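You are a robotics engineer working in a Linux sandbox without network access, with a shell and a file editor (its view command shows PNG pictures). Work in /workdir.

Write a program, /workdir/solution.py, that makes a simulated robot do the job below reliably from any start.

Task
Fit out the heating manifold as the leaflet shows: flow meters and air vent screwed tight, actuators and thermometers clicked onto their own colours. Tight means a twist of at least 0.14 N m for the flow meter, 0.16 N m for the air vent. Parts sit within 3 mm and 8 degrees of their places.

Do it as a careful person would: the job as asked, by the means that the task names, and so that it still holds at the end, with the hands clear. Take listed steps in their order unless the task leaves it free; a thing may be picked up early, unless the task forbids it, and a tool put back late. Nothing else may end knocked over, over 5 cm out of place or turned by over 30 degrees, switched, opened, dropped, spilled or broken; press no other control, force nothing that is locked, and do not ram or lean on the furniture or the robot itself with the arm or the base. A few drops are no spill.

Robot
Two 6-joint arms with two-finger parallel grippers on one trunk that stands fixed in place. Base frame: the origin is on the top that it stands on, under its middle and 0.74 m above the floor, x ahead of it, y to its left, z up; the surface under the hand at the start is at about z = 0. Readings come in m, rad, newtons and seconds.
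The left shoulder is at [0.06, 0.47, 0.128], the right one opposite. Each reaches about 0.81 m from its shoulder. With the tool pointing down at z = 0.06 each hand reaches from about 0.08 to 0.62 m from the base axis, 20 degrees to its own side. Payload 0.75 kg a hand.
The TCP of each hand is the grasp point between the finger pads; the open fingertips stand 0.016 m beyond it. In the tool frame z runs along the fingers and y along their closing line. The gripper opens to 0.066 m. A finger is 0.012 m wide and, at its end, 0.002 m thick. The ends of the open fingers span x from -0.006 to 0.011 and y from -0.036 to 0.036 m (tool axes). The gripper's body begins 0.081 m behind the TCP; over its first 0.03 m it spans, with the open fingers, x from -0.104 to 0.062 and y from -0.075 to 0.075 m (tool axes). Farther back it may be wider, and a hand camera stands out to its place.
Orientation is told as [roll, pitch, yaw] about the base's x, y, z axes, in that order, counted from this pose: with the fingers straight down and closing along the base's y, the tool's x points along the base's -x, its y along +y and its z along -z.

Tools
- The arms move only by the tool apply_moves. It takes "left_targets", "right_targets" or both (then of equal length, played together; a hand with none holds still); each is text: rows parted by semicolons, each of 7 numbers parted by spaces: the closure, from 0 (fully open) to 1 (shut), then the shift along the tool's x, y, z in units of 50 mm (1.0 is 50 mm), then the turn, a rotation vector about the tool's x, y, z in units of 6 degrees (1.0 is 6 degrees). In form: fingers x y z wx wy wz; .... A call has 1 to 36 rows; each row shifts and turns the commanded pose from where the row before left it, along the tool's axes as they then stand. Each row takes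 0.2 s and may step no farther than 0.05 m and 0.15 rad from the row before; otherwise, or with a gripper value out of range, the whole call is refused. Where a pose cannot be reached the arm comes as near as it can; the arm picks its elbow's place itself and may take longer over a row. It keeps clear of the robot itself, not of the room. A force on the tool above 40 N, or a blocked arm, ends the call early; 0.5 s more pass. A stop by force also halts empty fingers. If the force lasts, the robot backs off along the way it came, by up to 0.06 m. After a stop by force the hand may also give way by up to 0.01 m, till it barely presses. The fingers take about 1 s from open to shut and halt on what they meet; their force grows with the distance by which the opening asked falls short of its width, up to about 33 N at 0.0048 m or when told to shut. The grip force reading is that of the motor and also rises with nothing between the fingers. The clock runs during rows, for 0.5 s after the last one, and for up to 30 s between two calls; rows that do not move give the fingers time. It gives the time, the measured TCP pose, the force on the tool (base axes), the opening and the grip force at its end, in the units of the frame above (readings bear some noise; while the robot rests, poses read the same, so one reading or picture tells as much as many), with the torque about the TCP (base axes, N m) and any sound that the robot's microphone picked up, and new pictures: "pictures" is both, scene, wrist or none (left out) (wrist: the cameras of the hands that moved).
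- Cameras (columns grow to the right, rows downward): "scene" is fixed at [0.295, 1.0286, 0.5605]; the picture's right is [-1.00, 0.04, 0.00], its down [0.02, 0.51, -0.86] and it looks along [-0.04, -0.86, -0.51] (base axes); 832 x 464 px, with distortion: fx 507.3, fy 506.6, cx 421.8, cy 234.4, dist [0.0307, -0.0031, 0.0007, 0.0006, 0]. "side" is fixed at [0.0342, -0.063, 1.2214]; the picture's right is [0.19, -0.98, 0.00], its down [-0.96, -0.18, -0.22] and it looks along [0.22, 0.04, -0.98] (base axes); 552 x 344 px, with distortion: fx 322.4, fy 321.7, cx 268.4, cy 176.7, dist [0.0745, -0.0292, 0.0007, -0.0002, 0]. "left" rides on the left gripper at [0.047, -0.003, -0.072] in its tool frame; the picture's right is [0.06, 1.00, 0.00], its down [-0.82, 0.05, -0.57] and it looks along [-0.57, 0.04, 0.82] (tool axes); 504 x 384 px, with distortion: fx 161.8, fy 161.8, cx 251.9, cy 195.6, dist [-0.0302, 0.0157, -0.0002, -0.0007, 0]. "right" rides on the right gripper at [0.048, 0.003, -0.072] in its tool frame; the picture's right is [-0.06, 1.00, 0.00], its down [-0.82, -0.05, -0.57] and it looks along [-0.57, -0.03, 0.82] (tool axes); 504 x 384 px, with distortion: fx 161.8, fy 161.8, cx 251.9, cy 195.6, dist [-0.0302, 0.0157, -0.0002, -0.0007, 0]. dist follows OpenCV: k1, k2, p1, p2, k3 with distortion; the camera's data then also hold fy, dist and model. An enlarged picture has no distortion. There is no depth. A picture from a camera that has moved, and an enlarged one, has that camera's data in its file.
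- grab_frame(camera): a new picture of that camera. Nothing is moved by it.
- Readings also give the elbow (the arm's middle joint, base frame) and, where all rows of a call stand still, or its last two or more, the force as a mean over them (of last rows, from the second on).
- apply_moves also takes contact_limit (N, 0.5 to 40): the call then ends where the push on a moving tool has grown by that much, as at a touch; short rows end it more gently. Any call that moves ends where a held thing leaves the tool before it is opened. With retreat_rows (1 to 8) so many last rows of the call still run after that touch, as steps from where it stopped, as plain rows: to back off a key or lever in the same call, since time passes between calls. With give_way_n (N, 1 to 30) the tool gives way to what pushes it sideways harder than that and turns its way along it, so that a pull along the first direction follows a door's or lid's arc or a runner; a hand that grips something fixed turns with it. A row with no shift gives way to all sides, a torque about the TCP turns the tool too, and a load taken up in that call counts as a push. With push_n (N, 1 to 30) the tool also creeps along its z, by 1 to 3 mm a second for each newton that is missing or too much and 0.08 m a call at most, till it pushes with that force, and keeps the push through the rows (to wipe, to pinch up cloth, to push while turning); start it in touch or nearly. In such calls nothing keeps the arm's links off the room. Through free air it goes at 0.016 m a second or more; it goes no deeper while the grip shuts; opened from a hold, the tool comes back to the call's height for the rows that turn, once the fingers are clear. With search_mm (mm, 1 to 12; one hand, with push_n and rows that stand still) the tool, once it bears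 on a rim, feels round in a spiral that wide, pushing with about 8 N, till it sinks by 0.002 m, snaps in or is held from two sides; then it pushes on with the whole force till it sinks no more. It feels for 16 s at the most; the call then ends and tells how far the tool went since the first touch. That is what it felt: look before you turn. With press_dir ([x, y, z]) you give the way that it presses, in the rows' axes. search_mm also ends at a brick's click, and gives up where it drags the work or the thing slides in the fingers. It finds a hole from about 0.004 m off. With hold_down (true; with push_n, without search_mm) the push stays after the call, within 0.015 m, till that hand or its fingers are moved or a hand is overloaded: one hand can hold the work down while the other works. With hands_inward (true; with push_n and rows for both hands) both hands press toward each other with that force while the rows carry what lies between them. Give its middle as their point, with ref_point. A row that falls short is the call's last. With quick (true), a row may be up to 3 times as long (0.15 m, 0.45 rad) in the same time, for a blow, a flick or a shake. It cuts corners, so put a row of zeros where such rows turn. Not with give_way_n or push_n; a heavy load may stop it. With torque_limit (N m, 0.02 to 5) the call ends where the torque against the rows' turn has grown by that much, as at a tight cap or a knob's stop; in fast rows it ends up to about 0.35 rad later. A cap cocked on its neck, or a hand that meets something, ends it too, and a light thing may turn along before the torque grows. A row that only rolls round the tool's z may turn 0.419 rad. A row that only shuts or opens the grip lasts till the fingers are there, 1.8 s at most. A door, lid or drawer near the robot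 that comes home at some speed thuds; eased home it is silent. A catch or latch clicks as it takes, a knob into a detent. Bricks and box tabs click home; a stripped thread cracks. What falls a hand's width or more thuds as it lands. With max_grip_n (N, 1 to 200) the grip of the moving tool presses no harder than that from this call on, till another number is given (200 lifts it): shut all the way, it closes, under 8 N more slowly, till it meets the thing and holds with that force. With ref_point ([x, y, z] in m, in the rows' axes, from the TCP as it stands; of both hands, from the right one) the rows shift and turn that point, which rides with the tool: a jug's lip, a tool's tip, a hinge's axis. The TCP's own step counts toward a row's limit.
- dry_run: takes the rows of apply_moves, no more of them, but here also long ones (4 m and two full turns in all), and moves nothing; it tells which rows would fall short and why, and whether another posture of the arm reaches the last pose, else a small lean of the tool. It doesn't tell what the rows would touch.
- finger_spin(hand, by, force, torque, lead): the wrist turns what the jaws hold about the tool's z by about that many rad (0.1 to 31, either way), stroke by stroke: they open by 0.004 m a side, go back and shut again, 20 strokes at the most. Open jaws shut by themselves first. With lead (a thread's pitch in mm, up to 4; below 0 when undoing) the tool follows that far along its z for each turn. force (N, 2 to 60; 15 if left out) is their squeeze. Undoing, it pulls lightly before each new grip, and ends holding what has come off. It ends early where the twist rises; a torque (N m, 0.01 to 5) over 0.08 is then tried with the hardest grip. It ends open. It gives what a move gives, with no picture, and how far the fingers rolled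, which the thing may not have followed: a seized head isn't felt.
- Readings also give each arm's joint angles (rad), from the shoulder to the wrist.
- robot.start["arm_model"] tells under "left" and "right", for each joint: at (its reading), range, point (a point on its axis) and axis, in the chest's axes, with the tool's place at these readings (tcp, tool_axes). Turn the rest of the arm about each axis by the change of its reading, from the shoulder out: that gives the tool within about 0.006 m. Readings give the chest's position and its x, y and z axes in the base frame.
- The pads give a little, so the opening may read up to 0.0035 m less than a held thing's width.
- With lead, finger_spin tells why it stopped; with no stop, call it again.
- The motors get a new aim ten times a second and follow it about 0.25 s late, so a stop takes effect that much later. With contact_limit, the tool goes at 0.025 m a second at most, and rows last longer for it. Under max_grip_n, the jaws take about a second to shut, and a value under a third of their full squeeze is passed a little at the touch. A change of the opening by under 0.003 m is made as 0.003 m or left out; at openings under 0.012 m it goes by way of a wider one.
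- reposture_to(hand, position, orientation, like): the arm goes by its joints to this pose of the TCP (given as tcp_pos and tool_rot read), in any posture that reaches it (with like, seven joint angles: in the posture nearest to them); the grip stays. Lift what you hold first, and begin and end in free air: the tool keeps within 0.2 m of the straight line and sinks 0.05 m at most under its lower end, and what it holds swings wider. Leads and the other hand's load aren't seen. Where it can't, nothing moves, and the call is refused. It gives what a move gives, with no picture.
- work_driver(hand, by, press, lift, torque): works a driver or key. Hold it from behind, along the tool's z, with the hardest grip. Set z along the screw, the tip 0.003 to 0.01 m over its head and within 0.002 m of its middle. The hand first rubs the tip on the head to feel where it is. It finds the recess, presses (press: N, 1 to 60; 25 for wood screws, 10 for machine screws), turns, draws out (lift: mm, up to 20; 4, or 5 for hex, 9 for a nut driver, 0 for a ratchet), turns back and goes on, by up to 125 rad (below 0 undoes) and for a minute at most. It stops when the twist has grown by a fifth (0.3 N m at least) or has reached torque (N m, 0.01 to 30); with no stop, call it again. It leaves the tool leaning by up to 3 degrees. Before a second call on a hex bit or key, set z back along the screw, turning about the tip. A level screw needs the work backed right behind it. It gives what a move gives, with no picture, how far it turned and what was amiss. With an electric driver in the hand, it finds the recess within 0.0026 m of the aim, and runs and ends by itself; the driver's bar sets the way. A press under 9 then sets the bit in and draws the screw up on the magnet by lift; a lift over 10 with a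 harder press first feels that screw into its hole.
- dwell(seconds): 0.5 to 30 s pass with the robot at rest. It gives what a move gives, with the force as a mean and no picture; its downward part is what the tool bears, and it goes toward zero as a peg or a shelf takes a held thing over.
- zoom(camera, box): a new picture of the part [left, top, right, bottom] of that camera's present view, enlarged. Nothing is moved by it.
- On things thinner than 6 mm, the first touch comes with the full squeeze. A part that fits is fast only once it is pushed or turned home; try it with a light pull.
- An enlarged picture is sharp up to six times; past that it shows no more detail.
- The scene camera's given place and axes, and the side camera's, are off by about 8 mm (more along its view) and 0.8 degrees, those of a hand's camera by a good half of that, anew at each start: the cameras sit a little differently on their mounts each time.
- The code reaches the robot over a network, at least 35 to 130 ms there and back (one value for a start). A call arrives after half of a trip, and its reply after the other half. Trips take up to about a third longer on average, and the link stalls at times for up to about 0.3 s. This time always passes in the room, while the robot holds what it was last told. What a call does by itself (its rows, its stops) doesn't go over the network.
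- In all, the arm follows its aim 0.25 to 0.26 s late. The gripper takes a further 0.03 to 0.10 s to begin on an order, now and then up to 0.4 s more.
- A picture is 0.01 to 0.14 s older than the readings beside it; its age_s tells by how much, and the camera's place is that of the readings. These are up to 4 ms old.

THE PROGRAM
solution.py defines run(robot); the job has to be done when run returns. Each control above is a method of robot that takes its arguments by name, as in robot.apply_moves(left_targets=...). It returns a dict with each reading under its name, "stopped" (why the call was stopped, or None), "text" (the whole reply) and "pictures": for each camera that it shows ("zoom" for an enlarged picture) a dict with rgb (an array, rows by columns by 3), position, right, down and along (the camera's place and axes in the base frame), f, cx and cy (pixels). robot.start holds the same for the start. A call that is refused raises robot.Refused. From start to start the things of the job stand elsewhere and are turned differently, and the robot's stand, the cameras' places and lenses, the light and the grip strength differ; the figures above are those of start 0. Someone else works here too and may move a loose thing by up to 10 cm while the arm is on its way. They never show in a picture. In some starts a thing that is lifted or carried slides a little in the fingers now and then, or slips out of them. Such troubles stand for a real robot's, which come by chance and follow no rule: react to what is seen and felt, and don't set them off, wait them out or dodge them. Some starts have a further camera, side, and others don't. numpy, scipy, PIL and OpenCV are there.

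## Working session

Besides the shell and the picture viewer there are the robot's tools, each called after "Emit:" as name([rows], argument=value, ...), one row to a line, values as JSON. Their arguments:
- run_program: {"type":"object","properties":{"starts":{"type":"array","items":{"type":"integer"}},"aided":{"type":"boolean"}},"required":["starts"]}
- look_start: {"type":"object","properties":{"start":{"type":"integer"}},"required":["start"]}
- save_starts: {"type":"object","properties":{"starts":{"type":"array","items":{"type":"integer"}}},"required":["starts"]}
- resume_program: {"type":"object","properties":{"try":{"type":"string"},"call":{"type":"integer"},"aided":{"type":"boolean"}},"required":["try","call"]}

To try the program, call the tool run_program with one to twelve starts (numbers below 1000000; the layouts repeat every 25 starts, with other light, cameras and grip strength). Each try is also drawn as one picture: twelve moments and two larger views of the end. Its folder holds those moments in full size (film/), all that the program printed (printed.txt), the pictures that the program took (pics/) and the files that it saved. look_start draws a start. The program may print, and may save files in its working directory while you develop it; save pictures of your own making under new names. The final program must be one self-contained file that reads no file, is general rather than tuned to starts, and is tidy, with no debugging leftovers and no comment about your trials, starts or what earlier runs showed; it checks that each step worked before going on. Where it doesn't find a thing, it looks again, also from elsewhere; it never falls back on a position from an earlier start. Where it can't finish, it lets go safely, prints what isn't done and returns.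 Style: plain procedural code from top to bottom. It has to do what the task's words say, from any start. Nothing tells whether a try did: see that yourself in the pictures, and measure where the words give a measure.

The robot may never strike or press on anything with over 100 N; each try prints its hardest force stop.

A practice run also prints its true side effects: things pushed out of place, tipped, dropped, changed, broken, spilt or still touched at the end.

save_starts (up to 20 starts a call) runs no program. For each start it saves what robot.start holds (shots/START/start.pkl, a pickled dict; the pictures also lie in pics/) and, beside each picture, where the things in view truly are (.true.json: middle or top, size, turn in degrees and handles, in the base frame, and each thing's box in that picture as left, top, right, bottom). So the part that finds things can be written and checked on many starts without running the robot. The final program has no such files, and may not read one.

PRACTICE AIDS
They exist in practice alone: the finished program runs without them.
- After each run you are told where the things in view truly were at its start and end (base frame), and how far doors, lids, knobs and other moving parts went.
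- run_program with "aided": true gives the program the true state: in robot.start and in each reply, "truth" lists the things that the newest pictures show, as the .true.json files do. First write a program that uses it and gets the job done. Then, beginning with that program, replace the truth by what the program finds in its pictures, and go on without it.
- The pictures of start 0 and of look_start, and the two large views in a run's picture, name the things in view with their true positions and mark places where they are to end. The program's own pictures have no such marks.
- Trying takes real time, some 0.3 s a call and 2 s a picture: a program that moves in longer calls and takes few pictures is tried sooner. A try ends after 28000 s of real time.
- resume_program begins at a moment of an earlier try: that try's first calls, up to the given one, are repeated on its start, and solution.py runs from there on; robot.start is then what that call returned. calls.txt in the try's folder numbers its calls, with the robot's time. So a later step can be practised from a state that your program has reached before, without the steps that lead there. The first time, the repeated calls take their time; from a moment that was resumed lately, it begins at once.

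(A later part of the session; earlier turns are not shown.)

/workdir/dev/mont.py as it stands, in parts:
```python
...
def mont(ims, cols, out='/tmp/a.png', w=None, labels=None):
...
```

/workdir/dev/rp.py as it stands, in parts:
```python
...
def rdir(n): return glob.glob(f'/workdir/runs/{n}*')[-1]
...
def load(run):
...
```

```bash
cd /workdir && cat > dev/x7.py <<'EOF'
STEPS = STEPS[:4]
def steps_of(job):
    return STEPS
EOF
cat dev/build.py; python3 dev/build.py dev/x7.py; tail -30 solution.py | head -60
```

```text
"""build.py [final | experiment file]: joins src/*.py into solution.py"""
import sys, glob
text=''.join(open(f).read() for f in sorted(glob.glob('/workdir/src/*.py')))
if sys.argv[1:]==['final']:
    text=''.join(l for l in text.splitlines(True) if '#dbg' not in l).rstrip()+'\n'
else:
    for f in sys.argv[1:]: text+='\n'+open(f).read()
    text+=open('/workdir/dev/spy.py').read()
open('/workdir/solution.py','w').write(text)
class Spy:
    def __init__(s, robot):
        s.r = robot; s.start = robot.start; s.Refused = robot.Refused; s.f = open('calls.pkl', 'wb'); _pk.dump(('start', {}, robot.start), s.f); s.f.flush()
    def __getattr__(s, name):
        def call(**k):
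            r = getattr(s.r, name)(**k); _D['n'] += 1; _D['truth'] = r.get('truth', _D.get('truth'))
            d = dict(r, pictures={c: dict(p, rgb=cv2.imencode('.png', p['rgb'], [16, 1])[1]) for c, p in r.get('pictures', {}).items()})
            _pk.dump((name, k, d), s.f); s.f.flush()
            extra = [l for l in r.get('text','').split('\n') if not l.startswith(('left_', 'right_', 'time_s', 'chest', 'left joints', 'right joints', 'stops so far')) and l.strip()]
            if name != 'zoom' and (extra or r.get('stopped')): note('   >', name, {a: b for a, b in k.items() if 'targets' not in a}, ' | '.join(extra)[:400])
            return r
        return call
_run = run
def run(robot):
    try: _run(Spy(robot) if type(robot).__name__ != 'Replay' else robot)
    finally: note('real s', _tm.time() - _D['t0'], 'cpu', _tm.process_time())
def state(arm, goal=None, tag=''):
    r = arm['reply']; s = arm['side']; p, R = tool_pose(arm); pa = tool_pose(arm, arm['aim'])[0]
    f = moved(arm['held'], p, R) if arm['held'] else None
    note(tag, 'foot-goal' if f else 'tcp-goal', ((f['foot'] if f else p) - goal['foot']) * 1000, 'tilt', np.degrees((f['axis'] if f else -R[:, 2])[:2]), 'aim-tcp', (pa - p) * 1000, 'F', np.array(r.get(s + '_mean force', r[s + '_contact_force'])), 'M', np.array(r[s + '_moment']), 'gap', arm['gap'] * 1000, 't', r['time_s'])
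def peek(arm, point, tag, things=(), margin=.04):
    v = look(arm, np.array(point), margin); show(v, list(things), tag); return v
def scene_peek(robot, point, tag, half=45):
    c = robot.grab_frame(camera='scene')['pictures']['scene'] if 'scene' not in _D else _D['scene']; _D['scene'] = c
    d = np.array(point) - c['position']; u = np.array([d @ c['right'], d @ c['down']]) / (d @ c['along']) * c['f'] + [c['cx'], c['cy']]
    im = robot.zoom(camera='scene', box=[int(u[0] - half * 1.8), int(u[1] - half), int(u[0] + half * 1.8), int(u[1] + half)])['pictures']['zoom']['rgb']
    _os.makedirs('dbg', exist_ok=True); cv2.imwrite(f"dbg/{_D['n']:04d}_scene_{tag}.jpg", im[..., ::-1])
def st(arm, goal, thing=None):
    f = moved(thing or arm['held'], *tool_pose(arm)); r = arm['reply']; s = arm['side']
    return ','.join(f'{x:.1f}' for x in (f['foot'] - goal['foot']) * 1000) + f" t{np.degrees(angle_between(f['axis'], goal['axis'])):.1f} Fz{r.get(s + '_mean force', r[s + '_contact_force'])[2]:.0f}"
```

Emit:
run_program(starts=[18,21,16,17,14,27])

```text
start 18: the program ran to its end; ended at 724 s after 373 calls; force stops 0; side effects: none; picture: runs/039_start18/film.png
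truly, at the start (base frame, m): locking collar middle [0.216, 0.539, 0.007], turned 131.0 degrees; locking collar middle [0.208, 0.222, 0.007], turned -85.0 degrees; locking collar middle [0.109, 0.298, 0.007], turned -139.0 degrees; locking collar middle [0.506, 0.126, 0.007], turned -21.0 degrees; valve insert middle [0.313, -0.539, 0.016], turned 147.0 degrees; valve insert middle [0.494, -0.172, 0.016], turned -5.0 degrees; valve insert middle [0.442, -0.063, 0.016], turned 23.0 degrees; valve insert middle [0.183, -0.111, 0.016], turned 118.0 degrees; yellow actuator middle [0.54, -0.312, 0.02], turned -147.0 degrees; blue actuator middle [0.076, -0.175, 0.02], turned -57.0 degrees; green actuator middle [0.452, -0.442, 0.02], turned 160.0 degrees; orange actuator middle [0.421, -0.358, 0.02], turned 141.0 degrees; flow meter middle [0.126, 0.156, 0.011], turned 56.0 degrees; flow meter middle [0.201, 0.344, 0.011], turned 93.0 degrees; flow meter middle [0.196, 0.085, 0.011], turned -145.0 degrees; flow meter middle [0.366, 0.209, 0.011], turned 168.0 degrees
truly, at the end (base frame, m): locking collar middle [0.216, 0.539, 0.007], turned 131.0 degrees; locking collar middle [0.208, 0.222, 0.007], turned -85.0 degrees; locking collar middle [0.109, 0.298, 0.007], turned -139.0 degrees; locking collar middle [0.506, 0.126, 0.007], turned -21.0 degrees; valve insert middle [0.313, -0.539, 0.016], turned 147.0 degrees; valve insert middle [0.494, -0.172, 0.016], turned -5.0 degrees; valve insert middle [0.442, -0.063, 0.016], turned 23.0 degrees; valve insert middle [0.183, -0.111, 0.016], turned 118.0 degrees; yellow actuator middle [0.54, -0.312, 0.02], turned -147.0 degrees; blue actuator middle [0.076, -0.175, 0.02], turned -57.0 degrees; green actuator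 middle [0.452, -0.442, 0.02], turned 160.0 degrees; orange actuator middle [0.421, -0.358, 0.02], turned 141.0 degrees; flow meter middle [0.379, 0.086, 0.114], turned 41.0 degrees; flow meter middle [0.379, 0.031, 0.114], turned -63.0 degrees; flow meter middle [0.379, -0.024, 0.114], turned 166.0 degrees; flow meter middle [0.38, -0.079, 0.114], turned -146.0 degrees
The manifold is fitted out.

start 21: the program ran to its end; ended at 826 s after 402 calls; force stops 0; side effects: none; picture: runs/039_start21/film.png
truly, at the start (base frame, m): locking collar middle [0.311, 0.629, 0.007], turned 65.0 degrees; locking collar middle [0.45, 0.377, 0.007], turned 137.0 degrees; locking collar middle [0.212, 0.459, 0.007], turned -74.0 degrees; locking collar middle [0.437, 0.58, 0.007], turned -16.0 degrees; valve insert middle [0.359, -0.114, 0.016], turned 143.0 degrees; valve insert middle [0.194, 0.015, 0.016], turned 87.0 degrees; valve insert middle [0.446, 0.03, 0.016], turned -172.0 degrees; valve insert middle [0.36, -0.173, 0.016], turned 123.0 degrees; yellow actuator middle [0.326, -0.457, 0.02], turned -158.0 degrees; blue actuator middle [0.498, -0.051, 0.02], turned -111.0 degrees; green actuator middle [0.43, -0.122, 0.02], turned 4.0 degrees; orange actuator middle [0.134, -0.121, 0.02], turned -72.0 degrees; flow meter middle [0.563, 0.365, 0.011], turned -92.0 degrees; flow meter middle [0.475, 0.258, 0.011], turned 79.0 degrees; flow meter middle [0.369, 0.303, 0.011], turned 17.0 degrees; flow meter middle [0.448, 0.472, 0.011], turned 30.0 degrees
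truly, at the end (base frame, m): locking collar middle [0.311, 0.629, 0.007], turned 65.0 degrees; locking collar middle [0.45, 0.377, 0.007], turned 137.0 degrees; locking collar middle [0.212, 0.459, 0.007], turned -74.0 degrees; locking collar middle [0.437, 0.58, 0.007], turned -16.0 degrees; valve insert middle [0.359, -0.114, 0.016], turned 143.0 degrees; valve insert middle [0.194, 0.015, 0.016], turned 87.0 degrees; valve insert middle [0.446, 0.03, 0.016], turned -172.0 degrees; valve insert middle [0.36, -0.173, 0.016], turned 123.0 degrees; yellow actuator middle [0.326, -0.457, 0.02], turned -158.0 degrees; blue actuator middle [0.498, -0.051, 0.02], turned -111.0 degrees; green actuator middle [0.43, -0.122, 0.02], turned 4.0 degrees; orange actuator middle [0.134, -0.121, 0.02], turned -72.0 degrees; flow meter middle [0.379, 0.13, 0.114], turned -139.0 degrees; flow meter middle [0.378, 0.075, 0.114], turned -146.0 degrees; flow meter middle [0.378, 0.02, 0.114], turned -169.0 degrees; flow meter middle [0.379, 0.185, 0.114], turned 43.0 degrees
The manifold is fitted out.

start 16: the program ran to its end; ended at 664 s after 327 calls; force stops 0; side effects: none; picture: runs/039_start16/film.png
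truly, at the start (base frame, m): locking collar middle [0.522, 0.296, 0.007], turned -106.0 degrees; locking collar middle [0.555, 0.229, 0.007], turned 30.0 degrees; locking collar middle [0.439, 0.155, 0.007], turned 146.0 degrees; locking collar middle [0.552, 0.169, 0.007], turned 158.0 degrees; valve insert middle [0.375, -0.31, 0.016], turned 35.0 degrees; valve insert middle [0.121, -0.315, 0.016], turned 69.0 degrees; valve insert middle [0.177, -0.06, 0.016], turned -23.0 degrees; valve insert middle [0.374, -0.481, 0.016], turned -128.0 degrees; yellow actuator middle [0.49, -0.271, 0.02], turned -65.0 degrees; blue actuator middle [0.47, -0.517, 0.02], turned 42.0 degrees; green actuator middle [0.191, -0.172, 0.02], turned -163.0 degrees; orange actuator middle [0.473, -0.176, 0.02], turned -113.0 degrees; flow meter middle [0.17, 0.228, 0.011], turned 161.0 degrees; flow meter middle [0.283, 0.114, 0.011], turned 163.0 degrees; flow meter middle [0.513, 0.01, 0.011], turned -3.0 degrees; flow meter middle [0.17, 0.374, 0.011], turned -65.0 degrees
truly, at the end (base frame, m): locking collar middle [0.522, 0.296, 0.007], turned -106.0 degrees; locking collar middle [0.555, 0.229, 0.007], turned 30.0 degrees; locking collar middle [0.439, 0.155, 0.007], turned 146.0 degrees; locking collar middle [0.552, 0.169, 0.007], turned 158.0 degrees; valve insert middle [0.375, -0.31, 0.016], turned 35.0 degrees; valve insert middle [0.121, -0.315, 0.016], turned 69.0 degrees; valve insert middle [0.177, -0.06, 0.016], turned -23.0 degrees; valve insert middle [0.374, -0.481, 0.016], turned -128.0 degrees; yellow actuator middle [0.49, -0.271, 0.02], turned -65.0 degrees; blue actuator middle [0.47, -0.517, 0.02], turned 42.0 degrees; green actuator middle [0.191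, -0.172, 0.02], turned -163.0 degrees; orange actuator middle [0.473, -0.176, 0.02], turned -113.0 degrees; flow meter middle [0.38, -0.017, 0.114], turned 70.0 degrees; flow meter middle [0.378, -0.182, 0.114], turned -40.0 degrees; flow meter middle [0.379, -0.127, 0.114], turned -51.0 degrees; flow meter middle [0.38, -0.072, 0.114], turned -174.0 degrees
The manifold is fitted out.

start 17: the program ran to its end; ended at 691 s after 326 calls; force stops 0; side effects: none; picture: runs/039_start17/film.png
truly, at the start (base frame, m): locking collar middle [0.538, 0.329, 0.007], turned 171.0 degrees; locking collar middle [0.448, 0.091, 0.007], turned 87.0 degrees; locking collar middle [0.45, 0.281, 0.007], turned 126.0 degrees; locking collar middle [0.464, 0.041, 0.007], turned 44.0 degrees; valve insert middle [0.427, -0.5, 0.016], turned -67.0 degrees; valve insert middle [0.435, -0.314, 0.016], turned 17.0 degrees; valve insert middle [0.442, -0.272, 0.016], turned -60.0 degrees; valve insert middle [0.414, -0.457, 0.016], turned 109.0 degrees; yellow actuator middle [0.146, -0.321, 0.02], turned 10.0 degrees; blue actuator middle [0.353, -0.319, 0.02], turned 10.0 degrees; green actuator middle [0.512, -0.482, 0.02], turned -89.0 degrees; orange actuator middle [0.408, -0.219, 0.02], turned -175.0 degrees; flow meter middle [0.456, 0.379, 0.011], turned 166.0 degrees; flow meter middle [0.336, 0.21, 0.011], turned 129.0 degrees; flow meter middle [0.389, 0.484, 0.011], turned -38.0 degrees; flow meter middle [0.156, 0.222, 0.011], turned 118.0 degrees
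truly, at the end (base frame, m): locking collar middle [0.538, 0.329, 0.007], turned 171.0 degrees; locking collar middle [0.448, 0.091, 0.007], turned 87.0 degrees; locking collar middle [0.45, 0.281, 0.007], turned 126.0 degrees; locking collar middle [0.464, 0.041, 0.007], turned 44.0 degrees; valve insert middle [0.427, -0.5, 0.016], turned -67.0 degrees; valve insert middle [0.435, -0.314, 0.016], turned 17.0 degrees; valve insert middle [0.442, -0.272, 0.016], turned -60.0 degrees; valve insert middle [0.414, -0.457, 0.016], turned 109.0 degrees; yellow actuator middle [0.146, -0.321, 0.02], turned 10.0 degrees; blue actuator middle [0.353, -0.319, 0.02], turned 10.0 degrees; green actuator middle [0.512, -0.482, 0.02], turned -89.0 degrees; orange actuator middle [0.408, -0.219, 0.02], turned -175.0 degrees; flow meter middle [0.379, 0.03, 0.114], turned -139.0 degrees; flow meter middle [0.379, -0.08, 0.114], turned -152.0 degrees; flow meter middle [0.379, -0.025, 0.114], turned -161.0 degrees; flow meter middle [0.379, 0.085, 0.114], turned 83.0 degrees
The manifold is fitted out.

start 14: the program ran to its end; ended at 747 s after 370 calls; force stops 0; side effects: none; picture: runs/039_start14/film.png
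truly, at the start (base frame, m): locking collar middle [0.184, 0.296, 0.007], turned 86.0 degrees; locking collar middle [0.434, 0.122, 0.007], turned -153.0 degrees; locking collar middle [0.055, 0.172, 0.007], turned 104.0 degrees; locking collar middle [0.431, 0.218, 0.007], turned 160.0 degrees; valve insert middle [0.297, -0.358, 0.016], turned -61.0 degrees; valve insert middle [0.438, -0.392, 0.016], turned 83.0 degrees; valve insert middle [0.404, -0.324, 0.016], turned 179.0 degrees; valve insert middle [0.114, -0.249, 0.016], turned -6.0 degrees; yellow actuator middle [0.481, -0.316, 0.02], turned -23.0 degrees; blue actuator middle [0.511, -0.418, 0.02], turned 95.0 degrees; green actuator middle [0.418, -0.212, 0.02], turned 41.0 degrees; orange actuator middle [0.326, -0.288, 0.02], turned -90.0 degrees; flow meter middle [0.335, 0.156, 0.011], turned 50.0 degrees; flow meter middle [0.095, -0.016, 0.011], turned 115.0 degrees; flow meter middle [0.508, 0.343, 0.011], turned 155.0 degrees; flow meter middle [0.433, -0.021, 0.011], turned 101.0 degrees
truly, at the end (base frame, m): locking collar middle [0.184, 0.296, 0.007], turned 86.0 degrees; locking collar middle [0.434, 0.122, 0.007], turned -153.0 degrees; locking collar middle [0.055, 0.172, 0.007], turned 104.0 degrees; locking collar middle [0.431, 0.218, 0.007], turned 160.0 degrees; valve insert middle [0.297, -0.358, 0.016], turned -61.0 degrees; valve insert middle [0.438, -0.392, 0.016], turned 83.0 degrees; valve insert middle [0.404, -0.324, 0.016], turned 179.0 degrees; valve insert middle [0.114, -0.249, 0.016], turned -6.0 degrees; yellow actuator middle [0.481, -0.316, 0.02], turned -23.0 degrees; blue actuator middle [0.511, -0.418, 0.02], turned 95.0 degrees; green actuator middle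 [0.418, -0.212, 0.02], turned 41.0 degrees; orange actuator middle [0.326, -0.288, 0.02], turned -90.0 degrees; flow meter middle [0.329, -0.135, 0.114], turned 77.0 degrees; flow meter middle [0.33, -0.08, 0.114], turned -36.0 degrees; flow meter middle [0.333, 0.03, 0.114], turned -161.0 degrees; flow meter middle [0.332, -0.025, 0.114], turned -112.0 degrees
The manifold is fitted out.

start 27: the program ran to its end; ended at 681 s after 363 calls; force stops 0; side effects: none; picture: runs/039_start27/film.png
truly, at the start (base frame, m): locking collar middle [0.468, 0.12, 0.007], turned 55.0 degrees; locking collar middle [0.479, 0.218, 0.007], turned -104.0 degrees; locking collar middle [0.603, 0.359, 0.007], turned 32.0 degrees; locking collar middle [0.5, 0.327, 0.007], turned 23.0 degrees; valve insert middle [0.225, -0.276, 0.016], turned 170.0 degrees; valve insert middle [0.37, -0.424, 0.016], turned 83.0 degrees; valve insert middle [0.202, -0.113, 0.016], turned -29.0 degrees; valve insert middle [0.376, -0.249, 0.016], turned -144.0 degrees; yellow actuator middle [0.415, -0.331, 0.02], turned 61.0 degrees; blue actuator middle [0.397, -0.578, 0.02], turned -17.0 degrees; green actuator middle [0.233, -0.549, 0.02], turned 142.0 degrees; orange actuator middle [0.481, -0.013, 0.02], turned -119.0 degrees; flow meter middle [0.19, 0.035, 0.011], turned -11.0 degrees; flow meter middle [0.383, 0.162, 0.011], turned 50.0 degrees; flow meter middle [0.098, 0.185, 0.011], turned 158.0 degrees; flow meter middle [0.336, 0.457, 0.011], turned -10.0 degrees
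truly, at the end (base frame, m): locking collar middle [0.468, 0.12, 0.007], turned 55.0 degrees; locking collar middle [0.479, 0.218, 0.007], turned -104.0 degrees; locking collar middle [0.603, 0.359, 0.007], turned 32.0 degrees; locking collar middle [0.5, 0.327, 0.007], turned 23.0 degrees; valve insert middle [0.225, -0.276, 0.016], turned 170.0 degrees; valve insert middle [0.37, -0.424, 0.016], turned 83.0 degrees; valve insert middle [0.202, -0.113, 0.016], turned -29.0 degrees; valve insert middle [0.376, -0.249, 0.016], turned -144.0 degrees; yellow actuator middle [0.415, -0.331, 0.02], turned 61.0 degrees; blue actuator middle [0.397, -0.578, 0.02], turned -17.0 degrees; green actuator middle [0.233, -0.549, 0.02], turned 142.0 degrees; orange actuator middle [0.481, -0.013, 0.02], turned -119.0 degrees; flow meter middle [0.38, -0.075, 0.114], turned 146.0 degrees; flow meter middle [0.38, -0.13, 0.114], turned 177.0 degrees; flow meter middle [0.38, 0.035, 0.114], turned 47.0 degrees; flow meter middle [0.38, -0.02, 0.114], turned -165.0 degrees
The manifold is fitted out.
```

```bash
cd /workdir && ./sm 039 | cut -c1-160; grep -H -E "drag" runs/039*/out.txt | cut -c1-220
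```

```text
039_start14 prep 220.300 acts 17 taps 5 staging 2 twists 0.34 0.26 0.26 0.32 | [370] real s 727.618 cpu 85.659
     [231] flow meter 2 : the hand does not get to its place
     [301] flow meter 3 : no grasp brings it to its place
     [312] flow meter 3 : no flow meter is found
     [229]  left hand out of reach, approached as far as the arm can: row 2 (row 2: the arm would meet the robot's body; short by 0.011
     [230]  left hand out of reach, approached as far as the arm can: row 1 (row 1: the arm would meet the robot's body; short by 0.007
     [231]  left hand out of reach, approached as far as the arm can: row 1 (row 1: the arm would meet the robot's body; short by 0.006
039_start16 prep 190.300 acts 14 taps 4 staging 2 twists 0.35 0.36 0.3 0.35 | [327] real s 643.416 cpu 70.148
     [262] flow meter 3 : no grasp brings it to its place
     [276] flow meter 3 : the part does not lie as it was thought to
039_start17 prep 217.900 acts 13 taps 4 staging 2 twists 0.31 0.29 0.29 0.28 | [326] real s 673.646 cpu 79.109
     [248] flow meter 3 : no grasp brings it to its place
     [68]  right hand out of reach, approached as far as the arm can: row 18 (row 18: the arm would meet the robot's body; short by 0.0
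     [258]  stopped in row 4 (left hand): the held thing left the tool
039_start18 prep 206.400 acts 14 taps 5 staging 3 twists 0.3 0.31 0.32 0.31 | [373] real s 692.166 cpu 66.110
     [292] flow meter 3 : no grasp brings it to its place
     [72]  right hand out of reach, approached as far as the arm can: row 17 (row 17: the arm would meet the robot's body; short by 0.0
039_start21 prep 222.900 acts 13 taps 12 staging 0 twists 0.28 0.31 0.32 0.3 | [402] real s 829.111 cpu 100.464
     [269] flow meter 2 : the part does not go in
     [336] flow meter 3 : no grasp brings it to its place
039_start27 prep 216.500 acts 10 taps 6 staging 2 twists 0.31 0.25 0.35 0.29 | [363] real s 649.133 cpu 63.715
runs/039_start14/out.txt:[302] drag 2.517 [array([0.08, 0.01, 0.  ])]
runs/039_start14/out.txt:[309]   dragged [79.54  9.44 -5.63] [79.32 10.44  0.  ] [-9.0, 6.3, -1.1]
runs/039_start16/out.txt:[263] drag 2.554 [array([-0.12,  0.  ,  0.  ])]
runs/039_start16/out.txt:[271]   dragged [-116.63    0.78   -2.75] [-120.    0.    0.] [4.9, -9.1, -2.7]
runs/039_start17/out.txt:[249] drag 2.478 [array([0.12, 0.  , 0.  ])]
runs/039_start17/out.txt:[256]   dragged [117.6   -5.14  -0.33] [120.   0.   0.] [-10.6, 4.1, 4.4]
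runs/039_start18/out.txt:[293] drag 2.562 [array([0.08, 0.  , 0.  ])]
runs/039_start18/out.txt:[300]   dragged [76.94  0.55 -3.58] [80.  0.  0.] [-8.2, 4.4, 0.5]
runs/039_start21/out.txt:[337] drag 2.511 [array([0.08, 0.  , 0.  ])]
runs/039_start21/out.txt:[345]   dragged [82.53 -2.19  2.67] [80.  0.  0.] [-4.5, 1.4, 8.3]
```

```bash
cd /workdir && for a in "14 302 325" "16 263 280" "17 249 265" "18 293 306" "21 337 350"; do set -- $a; echo "--- $1"; X="saved|plan|out of reach" ./lg 039_start$1 $2 $3 150; done
```

```text
--- 14
[302] ===== flow meter 3 t 617.400 
[302] drag 2.517 [array([0.08, 0.01, 0. ])]
[304] again flow meter 1.036 [0.72 279. 0.57 0. 0.21] [0.01 -0.15 1.25]
[305] settle [0.36 -1.01 0.47]
[306] settle [-0.06 0.23 0.57]
[307] push 2 0 -0.9,1.1,5.4 t0.4 Fz4
[308] push 2 0 1.2,-0.8,4.8 t0.1 Fz10
[309] dragged [79.54 9.44 -5.63] [79.32 10.44 0. ] [-9.0, 6.3, -1.1]
[312] again flow meter -0.489 [0.04 281. -0.84 0. 0.53] [0.85 0.18 -0.26]
[312] again collar 1.359 [0.89 89. 0.91 0. 0.73] [-1.55 -0.46 0.88]
[312] again collar 1.357 [0.9 77. 0.92 0. 0.78] [-1.09 0.02 0.46]
[312] ===== flow meter 3 t 642.500 
[312] ===== flow meter 3 t 642.500 no flow meter is found
[315] rack 0.573 0.518 [0. 4.] 0.000
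[317] again blue thermometer 1.074 [0.93 14. 0.85 0.8 0.19] [0.14 -0.22 -0.06]
[317] again red thermometer -1.000 [0. 0. 0. 0. 0.] [0. 0. 0.]
[317] again collar 1.155 [0.9 22. 0.86 0. 0.7 ] [0.27 -0.18 -0.23]
[317] again collar -1.100 [0. 0. -0.17 0. 0.79] [0. 0. 0.]
[317] again collar 1.189 [0.87 27. 0.91 0. 0.81] [1.39 -0.68 -0.1 ]
[317] found flow meter 0.951 [0.58 96. 0.74 0. 0.43] [346.6 161.79 11.09] [1. -0.03 -0.08]
[317] ===== flow meter 3 t 653.200 
[317] -> 1.463 left [346.6 161.79 11.09] direct 0.014 [45.3 0. 36. ] -60.000 [0. 0. 1.] [335.02 -134.2 79.63]
[319] again collar -1.000 [0. 0. 0. 0. 0.] [0. 0. 0.]
[319] again collar -1.000 [0. 0. 0. 0. 0.68] [0. 0. 0.]
[319] again flow meter 1.137 [0.68 310. 0.8 0. 0.22] [-0.05 0.64 0.87]
[320] settle [-0.1 0.82 1.55]
[321] settle [0.55 -0.45 0.14]
[322] gripped 12.600 28.500 [47.04 -0.12 34.9 ] [-0.86 0. -0.5 ] [45.3 0. 36. ]
[325] held 0.736 0.759 244 [0.64 0.31 -0.55] [-0.06 1.43 0.1 ]
[325] home 0.748 390 0.763 [-0.08 -0.3 -0.08 -4.1 -1.35 -1.14]
--- 16
[263] ===== flow meter 3 t 533.200 
[263] drag 2.554 [array([-0.12, 0. , 0. ])]
[265] again blue thermometer -1.000 [0. 0. 0. 0. 0.] [0. 0. 0.]
[265] again flow meter 1.160 [0.84 205. 0.65 0. -0.1 ] [-0.24 -0.15 1.12]
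[265] found flow meter 0.294 [0.19 268. 0.23 0. -0.03] [280.47 99.69 11.81] [-0.97 -0.23 -0.12]
[266] settle [-0.72 -2.66 -0.85]
[267] settle [-0.42 -0.6 0.54]
[268] push 2 0 -0.3,1.4,5.3 t0.2 Fz5
[269] push 2 0 0.8,0.0,3.8 t0.1 Fz6
[270] push 2 0 0.9,-0.4,3.5 t0.3 Fz8
[271] dragged [-116.63 0.78 -2.75] [-120. 0. 0.] [4.9, -9.1, -2.7]
[274] again blue thermometer 1.090 [0.9 19. 0.81 0.81 0.31] [0.84 0.68 -0.06]
[274] again flow meter -0.517 [0.03 146. -0.82 0. 0.58] [-0.91 3.53 -0. ]
[274] found flow meter 0.937 [0.52 133. 0.79 0. 0.25] [233.89 106.95 9.72] [-0.99 0.13 0.02]
[274] found flow meter 0.937 [0.52 133. 0.79 0. 0.25] [233.89 106.95 9.72] [-0.99 0.13 0.02]
[274] ===== flow meter 3 t 561.300 
[274] -> 1.366 left [233.89 106.95 9.72] staging 0.014 [40.64 0. 21.35] -75.000 [0.5 -0.85 -0.14] [82.61 149.52 16.18]
[276] again blue thermometer -0.653 [0. 0. 0.74 0.74 -0.32] [0. 0. 0.]
[276] again flow meter 1.181 [0.78 287. 0.72 0. 0.67] [-5.57 0.6 1.4 ]
[276] ===== flow meter 3 t 566.700 the part does not lie as it was thought to
[277] ===== flow meter 3 t 569.500 
[277] -> 1.542 right [228.32 107.55 11.12] direct 0.025 [19.84 0. 21.3 ] -60.000 [0. 0. 1.] [380.3 -180.79 79.97]
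[280] again flow meter 1.122 [0.72 300. 0.72 0. 0.76] [-0.07 0.73 0.22]
--- 17
[249] ===== flow meter 3 t 540.500 
[249] drag 2.478 [array([0.12, 0. , 0. ])]
[251] again collar -1.000 [0. 0. 0. 0. 0.] [0. 0. 0.]
[251] again collar -1.000 [0. 0. 0. 0. 0.] [0. 0. 0.]
[251] again flow meter 1.165 [0.72 286. 0.79 0. 0.53] [0.44 0.44 1.76]
[251] again collar -1.000 [0. 0. 0. 0. 0.] [0. 0. 0.]
[252] settle [0.14 -0.22 -1.18]
[253] settle [0.52 0.27 0.45]
[254] push 2 0 -2.5,0.1,4.6 t0.4 Fz4
[255] push 2 0 -0.9,0.0,3.3 t0.0 Fz7
[256] dragged [117.6 -5.14 -0.33] [120. 0. 0.] [-10.6, 4.1, 4.4]
[258] > apply_moves {} stopped in row 4 (left hand): the held thing left the tool
[259] again collar 1.301 [0.93 40. 0.9 0. 0.79] [0.48 0.86 0.6 ]
[259] again collar -1.000 [0. 0. 0. 0. 0.] [0. 0. 0.]
[259] again flow meter 1.125 [0.67 267. 0.8 0. 0.82] [-0.3 -1.37 0.36]
[259] again collar -1.000 [0. 0. 0. 0. 0.] [0. 0. 0.]
[259] again collar 1.328 [0.9 64. 0.9 0. 0.79] [0.52 0.72 0.14]
[259] ===== flow meter 3 t 561.200 
[259] -> 1.678 left [447.63 207.8 11.52] staging 0.025 [22.42 0. 8.31] -97.500 [-0.69 0.71 -0.14] [143.85 95.4 16.18]
[261] again collar 1.115 [0.93 16. 0.86 0. 0.76] [0.15 -0.04 0.02]
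[261] again flow meter 1.184 [0.76 286. 0.76 0. 0.8 ] [-0.25 -0.02 -0.23]
[261] again collar 1.258 [0.83 64. 0.9 0. 0.72] [-0.24 -0.23 0.34]
[262] settle [0.06 0.61 -0.32]
[263] settle [0.43 -0.15 0.39]
[264] gripped 23.300 32.900 [22.86 -0.59 7.98] [-0.99 0. 0.13] [22.42 0. 8.31]
--- 18
[293] ===== flow meter 3 t 578.600 
[293] drag 2.562 [array([0.08, 0. , 0. ])]
[295] again collar -1.000 [0. 0. 0. 0. 0.64] [0. 0. 0.]
[295] again flow meter 1.006 [0.65 268. 0.65 0. 0.3 ] [-0.18 -2.51 0.74]
[296] settle [-2.54 -1.26 -2.29]
[297] settle [0.47 -0.22 -0.44]
[298] push 2 0 -0.9,1.4,5.2 t0.4 Fz4
[299] push 2 0 -0.1,-0.4,4.2 t0.6 Fz7
[300] dragged [76.94 0.55 -3.58] [80. 0. 0.] [-8.2, 4.4, 0.5]
[303] again collar 1.322 [0.92 50. 0.9 0. 0.71] [-0.13 -1.77 0.31]
[303] again flow meter 1.068 [0.68 269. 0.69 0. 0.73] [-21.32 -12.9 0.23]
[303] ===== flow meter 3 t 597.800 
[303] -> 1.668 left [423.37 196.04 12.04] staging 0.025 [-17.9 0. 5.67] 105.000 [-0.73 0.67 -0.14] [165.16 96.74 16.18]
[305] again collar 1.093 [0.93 14. 0.87 0. 0.8 ] [0.2 0.24 -0. ]
[305] again flow meter 1.064 [0.64 291. 0.75 0. 0.76] [0.34 -0.05 -0.01]
[306] settle [-0.12 0.59 0.64]
--- 21
[337] ===== flow meter 3 t 706.900 
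[337] drag 2.511 [array([0.08, 0. , 0. ])]
[339] again valve insert -1.000 [0. 0. 0. 0. 0.] [0. 0. 0.]
[339] again blue thermometer -1.000 [0. 0. 0. 0. 0.] [0. 0. 0.]
[339] again flow meter 1.162 [0.75 249. 0.73 0. 0.23] [-0.44 0.2 1.51]
[339] again collar 1.214 [0.83 51. 0.87 0. 0.62] [-0.23 0.13 1.21]
[340] settle [-0.5 0.38 -1.22]
[341] settle [1.24 0.02 0.64]
[342] push 2 0 -0.8,0.6,5.3 t0.3 Fz3
[343] push 2 0 -1.0,0.4,3.7 t0.4 Fz7
[344] push 2 0 -0.6,0.5,3.4 t0.2 Fz10
[345] dragged [82.53 -2.19 2.67] [80. 0. 0.] [-4.5, 1.4, 8.3]
[348] again blue thermometer -1.000 [0. 0. 0. 0. 0.] [0. 0. 0.]
[348] again flow meter 1.145 [0.72 269. 0.76 0. 0.76] [-3.66 -6.46 -0.2 ]
[348] again collar 1.264 [0.85 60. 0.89 0. 0.75] [-0.16 0.37 -0.27]
[348] ===== flow meter 3 t 728.700 
[348] -> 2.275 left [443.11 291.13 12.2 ] direct 0.025 [19.84 0. 21.3 ] -60.000 [0. 0. 1.] [372.64 16.38 79.59]
[350] again flow meter 1.183 [0.7 298. 0.85 0. 0.78] [-0.17 -0.15 -0.14]
[350] again collar 1.203 [0.76 79. 0.88 0. 0.71] [-0.32 -0.06 0.1 ]
```

```bash
cd /workdir && grep -n "=====" runs/039_start21/out.txt | cut -c1-90; X="saved|plan|out of reach|settle|again" ./lg 039_start21 180 290 130 | head -90
```

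```text
103:[88] ===== flow meter 0 t 222.900 
123:[105] ===== flow meter 0 t 258.900 
145:[134] ===== flow meter 1 t 311.100 
162:[150] ===== flow meter 1 t 344.200 
183:[178] ===== flow meter 2 t 396.200 
279:[269] ===== flow meter 2 t 566.500 the part does not go in
296:[285] ===== flow meter 2 t 600.800 
315:[305] ===== flow meter 2 t 646.000 
337:[334] ===== flow meter 3 t 699.300 
343:[336] ===== flow meter 3 t 704.100 no grasp brings it to its place
345:[337] ===== flow meter 3 t 706.900 
362:[348] ===== flow meter 3 t 728.700 
380:[365] ===== flow meter 3 t 760.600 
[183] gripped 23.700 28.600 [-12.44 0.45 23.66] [0.7 0. -0.71] [-12.57 0. 25.57]
[186] held 0.377 0.561 419 [1.75 0.49 1.61] [-0.07 2.86 -0.07]
[186] home 0.680 432 0.692 [0.53 0.11 -0.02 0. -2.31 0.69]
[190] above 0.5,-0.5,17.3 t0.4 Fz2
[191] push 2 0 -0.6,1.7,13.2 t0.5 Fz3
[192] push 2 0 -0.5,1.7,12.8 t0.5 Fz6
[193] push 4 0 -0.4,1.7,12.8 t0.5 Fz8
[194] push 4 2 -0.2,1.6,12.8 t0.7 Fz7
[198] held 0.363 0.566 431 [-0.02 0.03 -0.03] [-0.06 -0.06 -0.05]
[198] home 0.655 418 0.683 [-0.19 0.1 -0.03 0.74 -2.58 -3.1 ]
[200] above -0.5,-0.5,15.1 t0.2 Fz0
[201] push 2 0 -0.3,-0.4,12.7 t0.3 Fz3
[202] push 2 0 -0.4,-0.5,12.7 t0.4 Fz5
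[203] push 4 0 -0.2,-0.6,12.8 t0.2 Fz11
[204] push 4 2 0.2,-0.5,12.7 t0.5 Fz6
[208] held 0.358 0.563 435 [-0.01 0.02 -0.06] [-0.16 -0.32 -0.14]
[208] home 0.652 412 0.680 [-0.2 -0.17 -0.03 0.27 -2.24 -4.49]
[210] above -0.3,-0.2,17.7 t0.2 Fz4
[211] push 2 0 0.1,0.1,12.9 t0.2 Fz4
[212] push 2 0 0.1,0.1,13.0 t0.6 Fz10
[213] push 4 0 0.1,0.0,12.9 t0.9 Fz13
[214] push 4 2 0.4,-0.2,12.9 t0.8 Fz12
[218] held 0.366 0.566 436 [0.06 0.04 -0.06] [-0.07 0. -0.07]
[218] home 0.655 415 0.683 [0.14 0.11 -0.04 0.38 -2.29 3.21]
[220] above 1.2,0.7,19.4 t0.4 Fz3
[221] push 2 0 -0.8,0.2,12.9 t0.3 Fz0
[222] push 2 0 -0.7,0.3,12.9 t0.3 Fz9
[223] push 4 0 -0.6,0.1,12.8 t0.1 Fz10
[224] push 4 2 -0.3,0.0,12.8 t0.5 Fz8
[228] held 0.352 0.555 436 [-0. 0. -0.02] [-0.04 -0.24 -0.03]
[228] home 0.636 419 0.653 [-0.14 -0.09 -0.04 0.45 -1.75 -6.23]
[231] above -1.0,0.2,16.6 t0.0 Fz5
[232] push 2 0 0.3,1.0,13.2 t0.4 Fz8
[233] push 2 0 0.4,1.0,13.2 t0.6 Fz12
[234] push 4 0 0.7,0.9,13.2 t0.6 Fz14
[235] push 4 2 0.9,0.9,13.2 t0.7 Fz12
[239] held 0.363 0.572 441 [0.02 -0.01 0.01] [0. -0.01 0. ]
[239] home 0.662 410 0.693 [0.15 -0.28 -0.07 0.2 -2.19 0.31]
[241] above -1.2,-0.1,15.9 t0.1 Fz3
[242] push 2 0 0.1,0.4,13.1 t0.1 Fz7
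[243] push 2 0 0.2,0.3,13.0 t0.5 Fz12
[244] push 4 0 0.3,0.2,13.0 t0.6 Fz13
[245] push 4 2 0.4,0.2,13.0 t0.7 Fz9
[249] held 0.347 0.560 433 [0.04 -0.05 -0.04] [0.03 0.02 0.03]
[249] home 0.646 418 0.666 [-0.01 -0.1 -0.06 0.24 -1.98 -2.18]
[252] above 1.9,-0.9,15.9 t0.2 Fz2
[253] push 2 0 -0.2,-0.8,13.3 t0.2 Fz3
[254] push 2 0 -0.2,-0.8,13.3 t0.1 Fz9
[255] push 4 0 -0.0,-0.8,13.3 t0.5 Fz11
[256] push 4 2 0.2,-0.8,13.2 t0.5 Fz10
[260] held 0.353 0.559 434 [0.03 0. -0.02] [-0.05 -0. -0.05]
[260] home 0.641 423 0.671 [-0.09 -0.2 -0.02 0.46 -2.14 -2.84]
[263] above 1.4,0.6,15.3 t0.1 Fz2
[264] push 2 0 -0.6,0.1,12.9 t0.1 Fz3
[265] push 2 0 -0.6,0.1,12.8 t0.1 Fz6
[266] push 4 0 -0.2,0.0,12.8 t0.4 Fz13
[267] push 4 2 0.0,-0.1,12.8 t0.4 Fz9
[269] ===== flow meter 2 t 566.500 the part does not go in
[272] push 2 0 0.9,0.9,56.3 t0.1 Fz3
[273] push 2 0 0.1,0.9,48.3 t0.3 Fz3
[274] push 2 0 -0.1,1.0,40.3 t0.2 Fz4
[275] push 2 0 -0.0,1.1,32.8 t0.2 Fz4
[276] push 2 0 0.1,2.3,24.3 t0.7 Fz3
[277] push 2 0 0.5,1.5,17.0 t0.5 Fz6
[278] push 2 0 1.6,-0.2,16.2 t0.6 Fz14
[285] found flow meter 0.939 [0.58 100. 0.73 0. 0.68] [139.52 120.54 10.85] [-0.73 0.68 -0.1 ]
[285] ===== flow meter 2 t 600.800 
[285] -> 2.321 left [139.52 120.54 10.85] direct 0.025 [18.34 0. 23.54] -52.500 [0. 0. 1.] [373.11 71.38 79.59]
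```

```bash
cd /workdir && cat dev/rp.py | head -60; ls runs/039_start21/ runs/039_start21/dbg | head -30; ls runs/039_start21/dbg | grep -E "^01(8|9)"
```

```text
import sys, glob, pickle; sys.path[:0]=['/workdir/dev']
from mont import mont
_t=''.join(open(f).read() for f in sorted(glob.glob('/workdir/src/*.py')))
if 'def run(' not in _t: _t+='\ndef run(robot): pass\n'
open('/tmp/sol_dev.py','w').write(_t+open('/workdir/dev/spy.py').read())
exec(compile(open('/tmp/sol_dev.py').read(),'/tmp/sol_dev.py','exec'))
_D['dir']='/tmp/rp'; _os.makedirs('/tmp/rp',exist_ok=True); D=_D
def stream(path):
    f=open(path,'rb')
    while True:
        try: yield pickle.load(f)
        except EOFError: return
def rdir(n): return glob.glob(f'/workdir/runs/{n}*')[-1]
def dec(p): return dict(p,rgb=cv2.imdecode(p['rgb'],1)) if p['rgb'].ndim<3 else p
def load(run):
    run=rdir(run); calls=list(stream(run+'/calls.pkl')); views={v['n']:v for v in stream(run+'/views.pkl')}
    class R0: start=calls[0][2]
    def view(n,errors=None):
        v=views[n]; arm=make_arm(R0,v['side']) if 'pictures' in R0.start and v['side'] in R0.start['pictures'] else dict(pickle.load(open(glob.glob(run+'/job_*.pkl')[0],'rb'))['arms'][v['side']=='right'])
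        arm.update(q=v['q'],gap=v['gap'],errors=v['errors'] if errors is None else errors[v['side']],held=v['held'])
        class R1:
            def zoom(**k): return dict(pictures=dict(zoom=dec(calls[n][2]['pictures']['zoom'])))
        arm['robot']=R1; D['n']=n; return arm,look(arm,np.zeros(3),.1)
    return calls,views,view
class Replay:
    """feeds logged replies to the program, whatever it asks"""
    def __init__(s,run): s.calls=list(stream(rdir(run)+'/calls.pkl')); s.start=s.calls[0][2]; s.Refused=ValueError; D['n']=0
    def __getattr__(s,name):
        def call(**k):
            D['n']+=1; nm,kk,r=s.calls[D['n']]; assert nm==name,(D['n'],nm,name)
            return dict(r,pictures={c:dec(p) for c,p in r['pictures'].items()})
        return call
def keep_view(arm,view): view['n']=D['n']
def dbg(pattern,cols=3,w=600,run=None):
    fs=sorted(sum([glob.glob((rdir(run) if run else '/tmp/rp')+'/dbg/'+p) for p in pattern.split()],[])); mont(fs,cols,w=w,labels=[f.split('/')[-1][:-4] for f in fs])
import time, os
def dataset(r):
    calls,views,view=load(r); job=pickle.load(open(rdir(r)+'/job_cal2.pkl','rb')); err={a['side']:a['errors'] for a in job['arms']}
    ns=[int(l.split()[-1]) for l in open(rdir(r)+'/out.txt') if 'survey' in l]
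    job['furniture']=[]
    return job,calls,lambda n: view(n,err),ns,views
def ortho(view,o,u,v,w,h,res=.001):
    a,b=np.meshgrid(np.arange(w)*res,np.arange(h)*res); P=np.array(o)+a[...,None]*np.array(u)+b[...,None]*np.array(v)
    px=np.float32(project(view,P)); return cv2.remap(view['rgb'][...,::-1].copy(),px[...,0],px[...,1],cv2.INTER_CUBIC)
SETS=['011_start6']+['012_start%d'%k for k in (1,2,3,5,7)]
runs/039_start21/:
calls.pkl
calls.txt
dbg
film
film.png
job_105.pkl
job_134.pkl
job_150.pkl
job_178.pkl
job_269.pkl
job_285.pkl
job_305.pkl
job_334.pkl
job_336.pkl
job_337.pkl
job_348.pkl
job_365.pkl
job_88.pkl
out.txt
pics
printed.txt
solution.py
views.pkl

runs/039_start21/dbg:
0003_00seek.jpg
0003_01seek.jpg
0003_02seek.jpg
0005_03seek.jpg
0180_57parts.jpg
0186_58home.jpg
0198_59home.jpg
```

```bash
cd /workdir && cat > /tmp/t.py <<'EOF'
calls,views,view=load('039_start21')
im=dec(calls[186][2]['pictures']['zoom'])['rgb']
cv2.imwrite('/tmp/r.png',im[...,::-1])
mont(['/tmp/r.png',rdir('039_start21')+'/dbg/0186_58home.jpg'],2,w=750)
EOF
./rx /tmp/t.py
```

```text
(no output)
```

View /tmp/a.png

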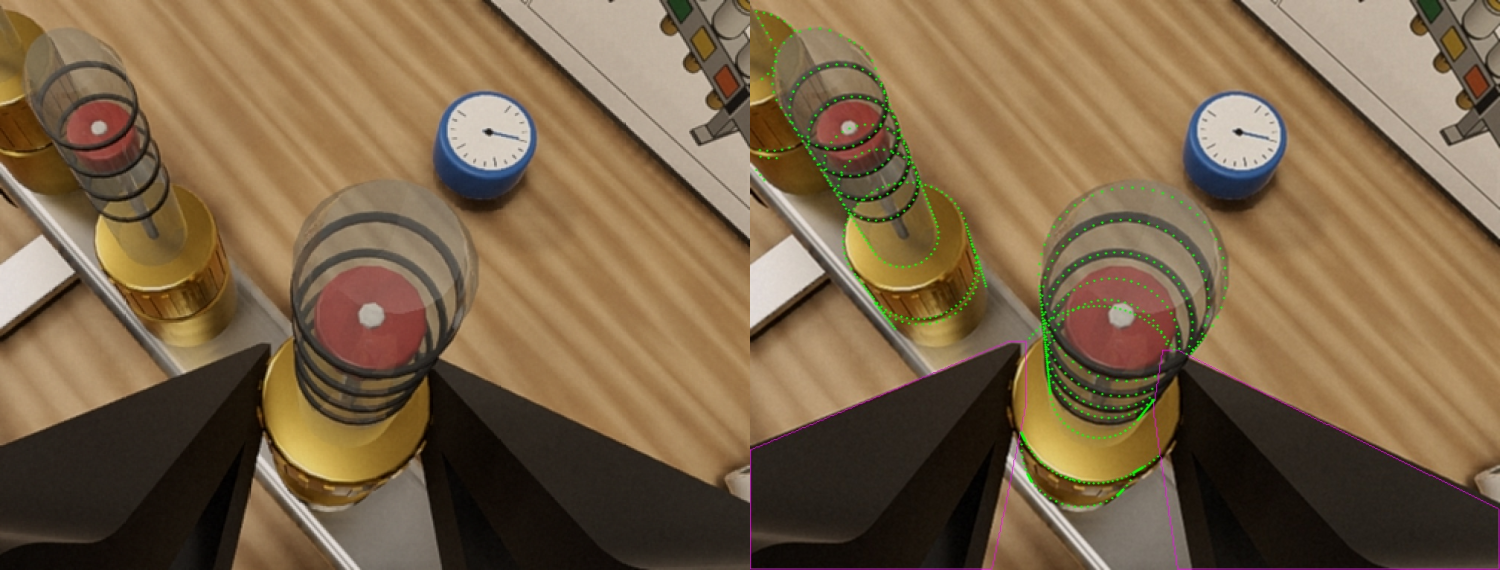

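```bash
cd /workdir && python3 dev/build.py final && cp solution.py /tmp/final.py && python3 - <<'EOF'
import ast,re,collections
src=open('/tmp/final.py').read(); t=ast.parse(src)
names=collections.Counter(n.id for n in ast.walk(t) if isinstance(n,ast.Name) and isinstance(n.ctx,ast.Load))
for n in t.body:
    if isinstance(n,ast.FunctionDef) and not names[n.name]: print('unused fn',n.name)
    if isinstance(n,ast.Assign):
        for x in ast.walk(n.targets[0]):
            if isinstance(x,ast.Name) and not names[x.id]: print('unused const',x.id)
for f in t.body:
    if isinstance(f,ast.FunctionDef):
        ld={n.id for n in ast.walk(f) if isinstance(n,ast.Name) and isinstance(n.ctx,ast.Load)}
        stv={n.id for n in ast.walk(f) if isinstance(n,ast.Name) and isinstance(n.ctx,ast.Store)}|{a.arg for a in f.args.args}
        if stv-ld-{'_'}: print(f.name,stv-ld-{'_'})
L=src.splitlines(); print(len(L),'lines; >120:',sum(len(l)>120 for l in L),'>130:',sum(len(l)>130 for l in L),'>140:',sum(len(l)>140 for l in L), max(map(len,L)))
keys=collections.Counter(re.findall(r'"([a-z ]+)"|\b([a-z]+)=',src))
print([f.name for f in t.body if isinstance(f,ast.FunctionDef) and not ast.get_docstring(f)])
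EOF
python3 -m pyflakes /tmp/final.py 2>&1 | head; python3 dev/build.py
```

```text
unused fn run
1992 lines; >120: 99 >130: 39 >140: 11 156
['actuator_profile', 'thermometer_profile', 'boss_profile', 'norm', 'unit', 'back', 'apply', 'angle_between', 'middle', 'raised', 'kind_of', 'hull_of', 'ports_at', 'camera_pose', 'box', 'drum', 'drums_of', 'distance_to', 'clicked', 'closure_for', 'set_fingers', 'is_parked', 'project', 'in_sight', 'nearer_arm', 'forget', 'loose_parts', 'missing', 'ways_to_mount', 'miss_of', 'has_grip', 'check_grip', 'placed', 'is_done', 'run']
python3.13: No module named pyflakes
```

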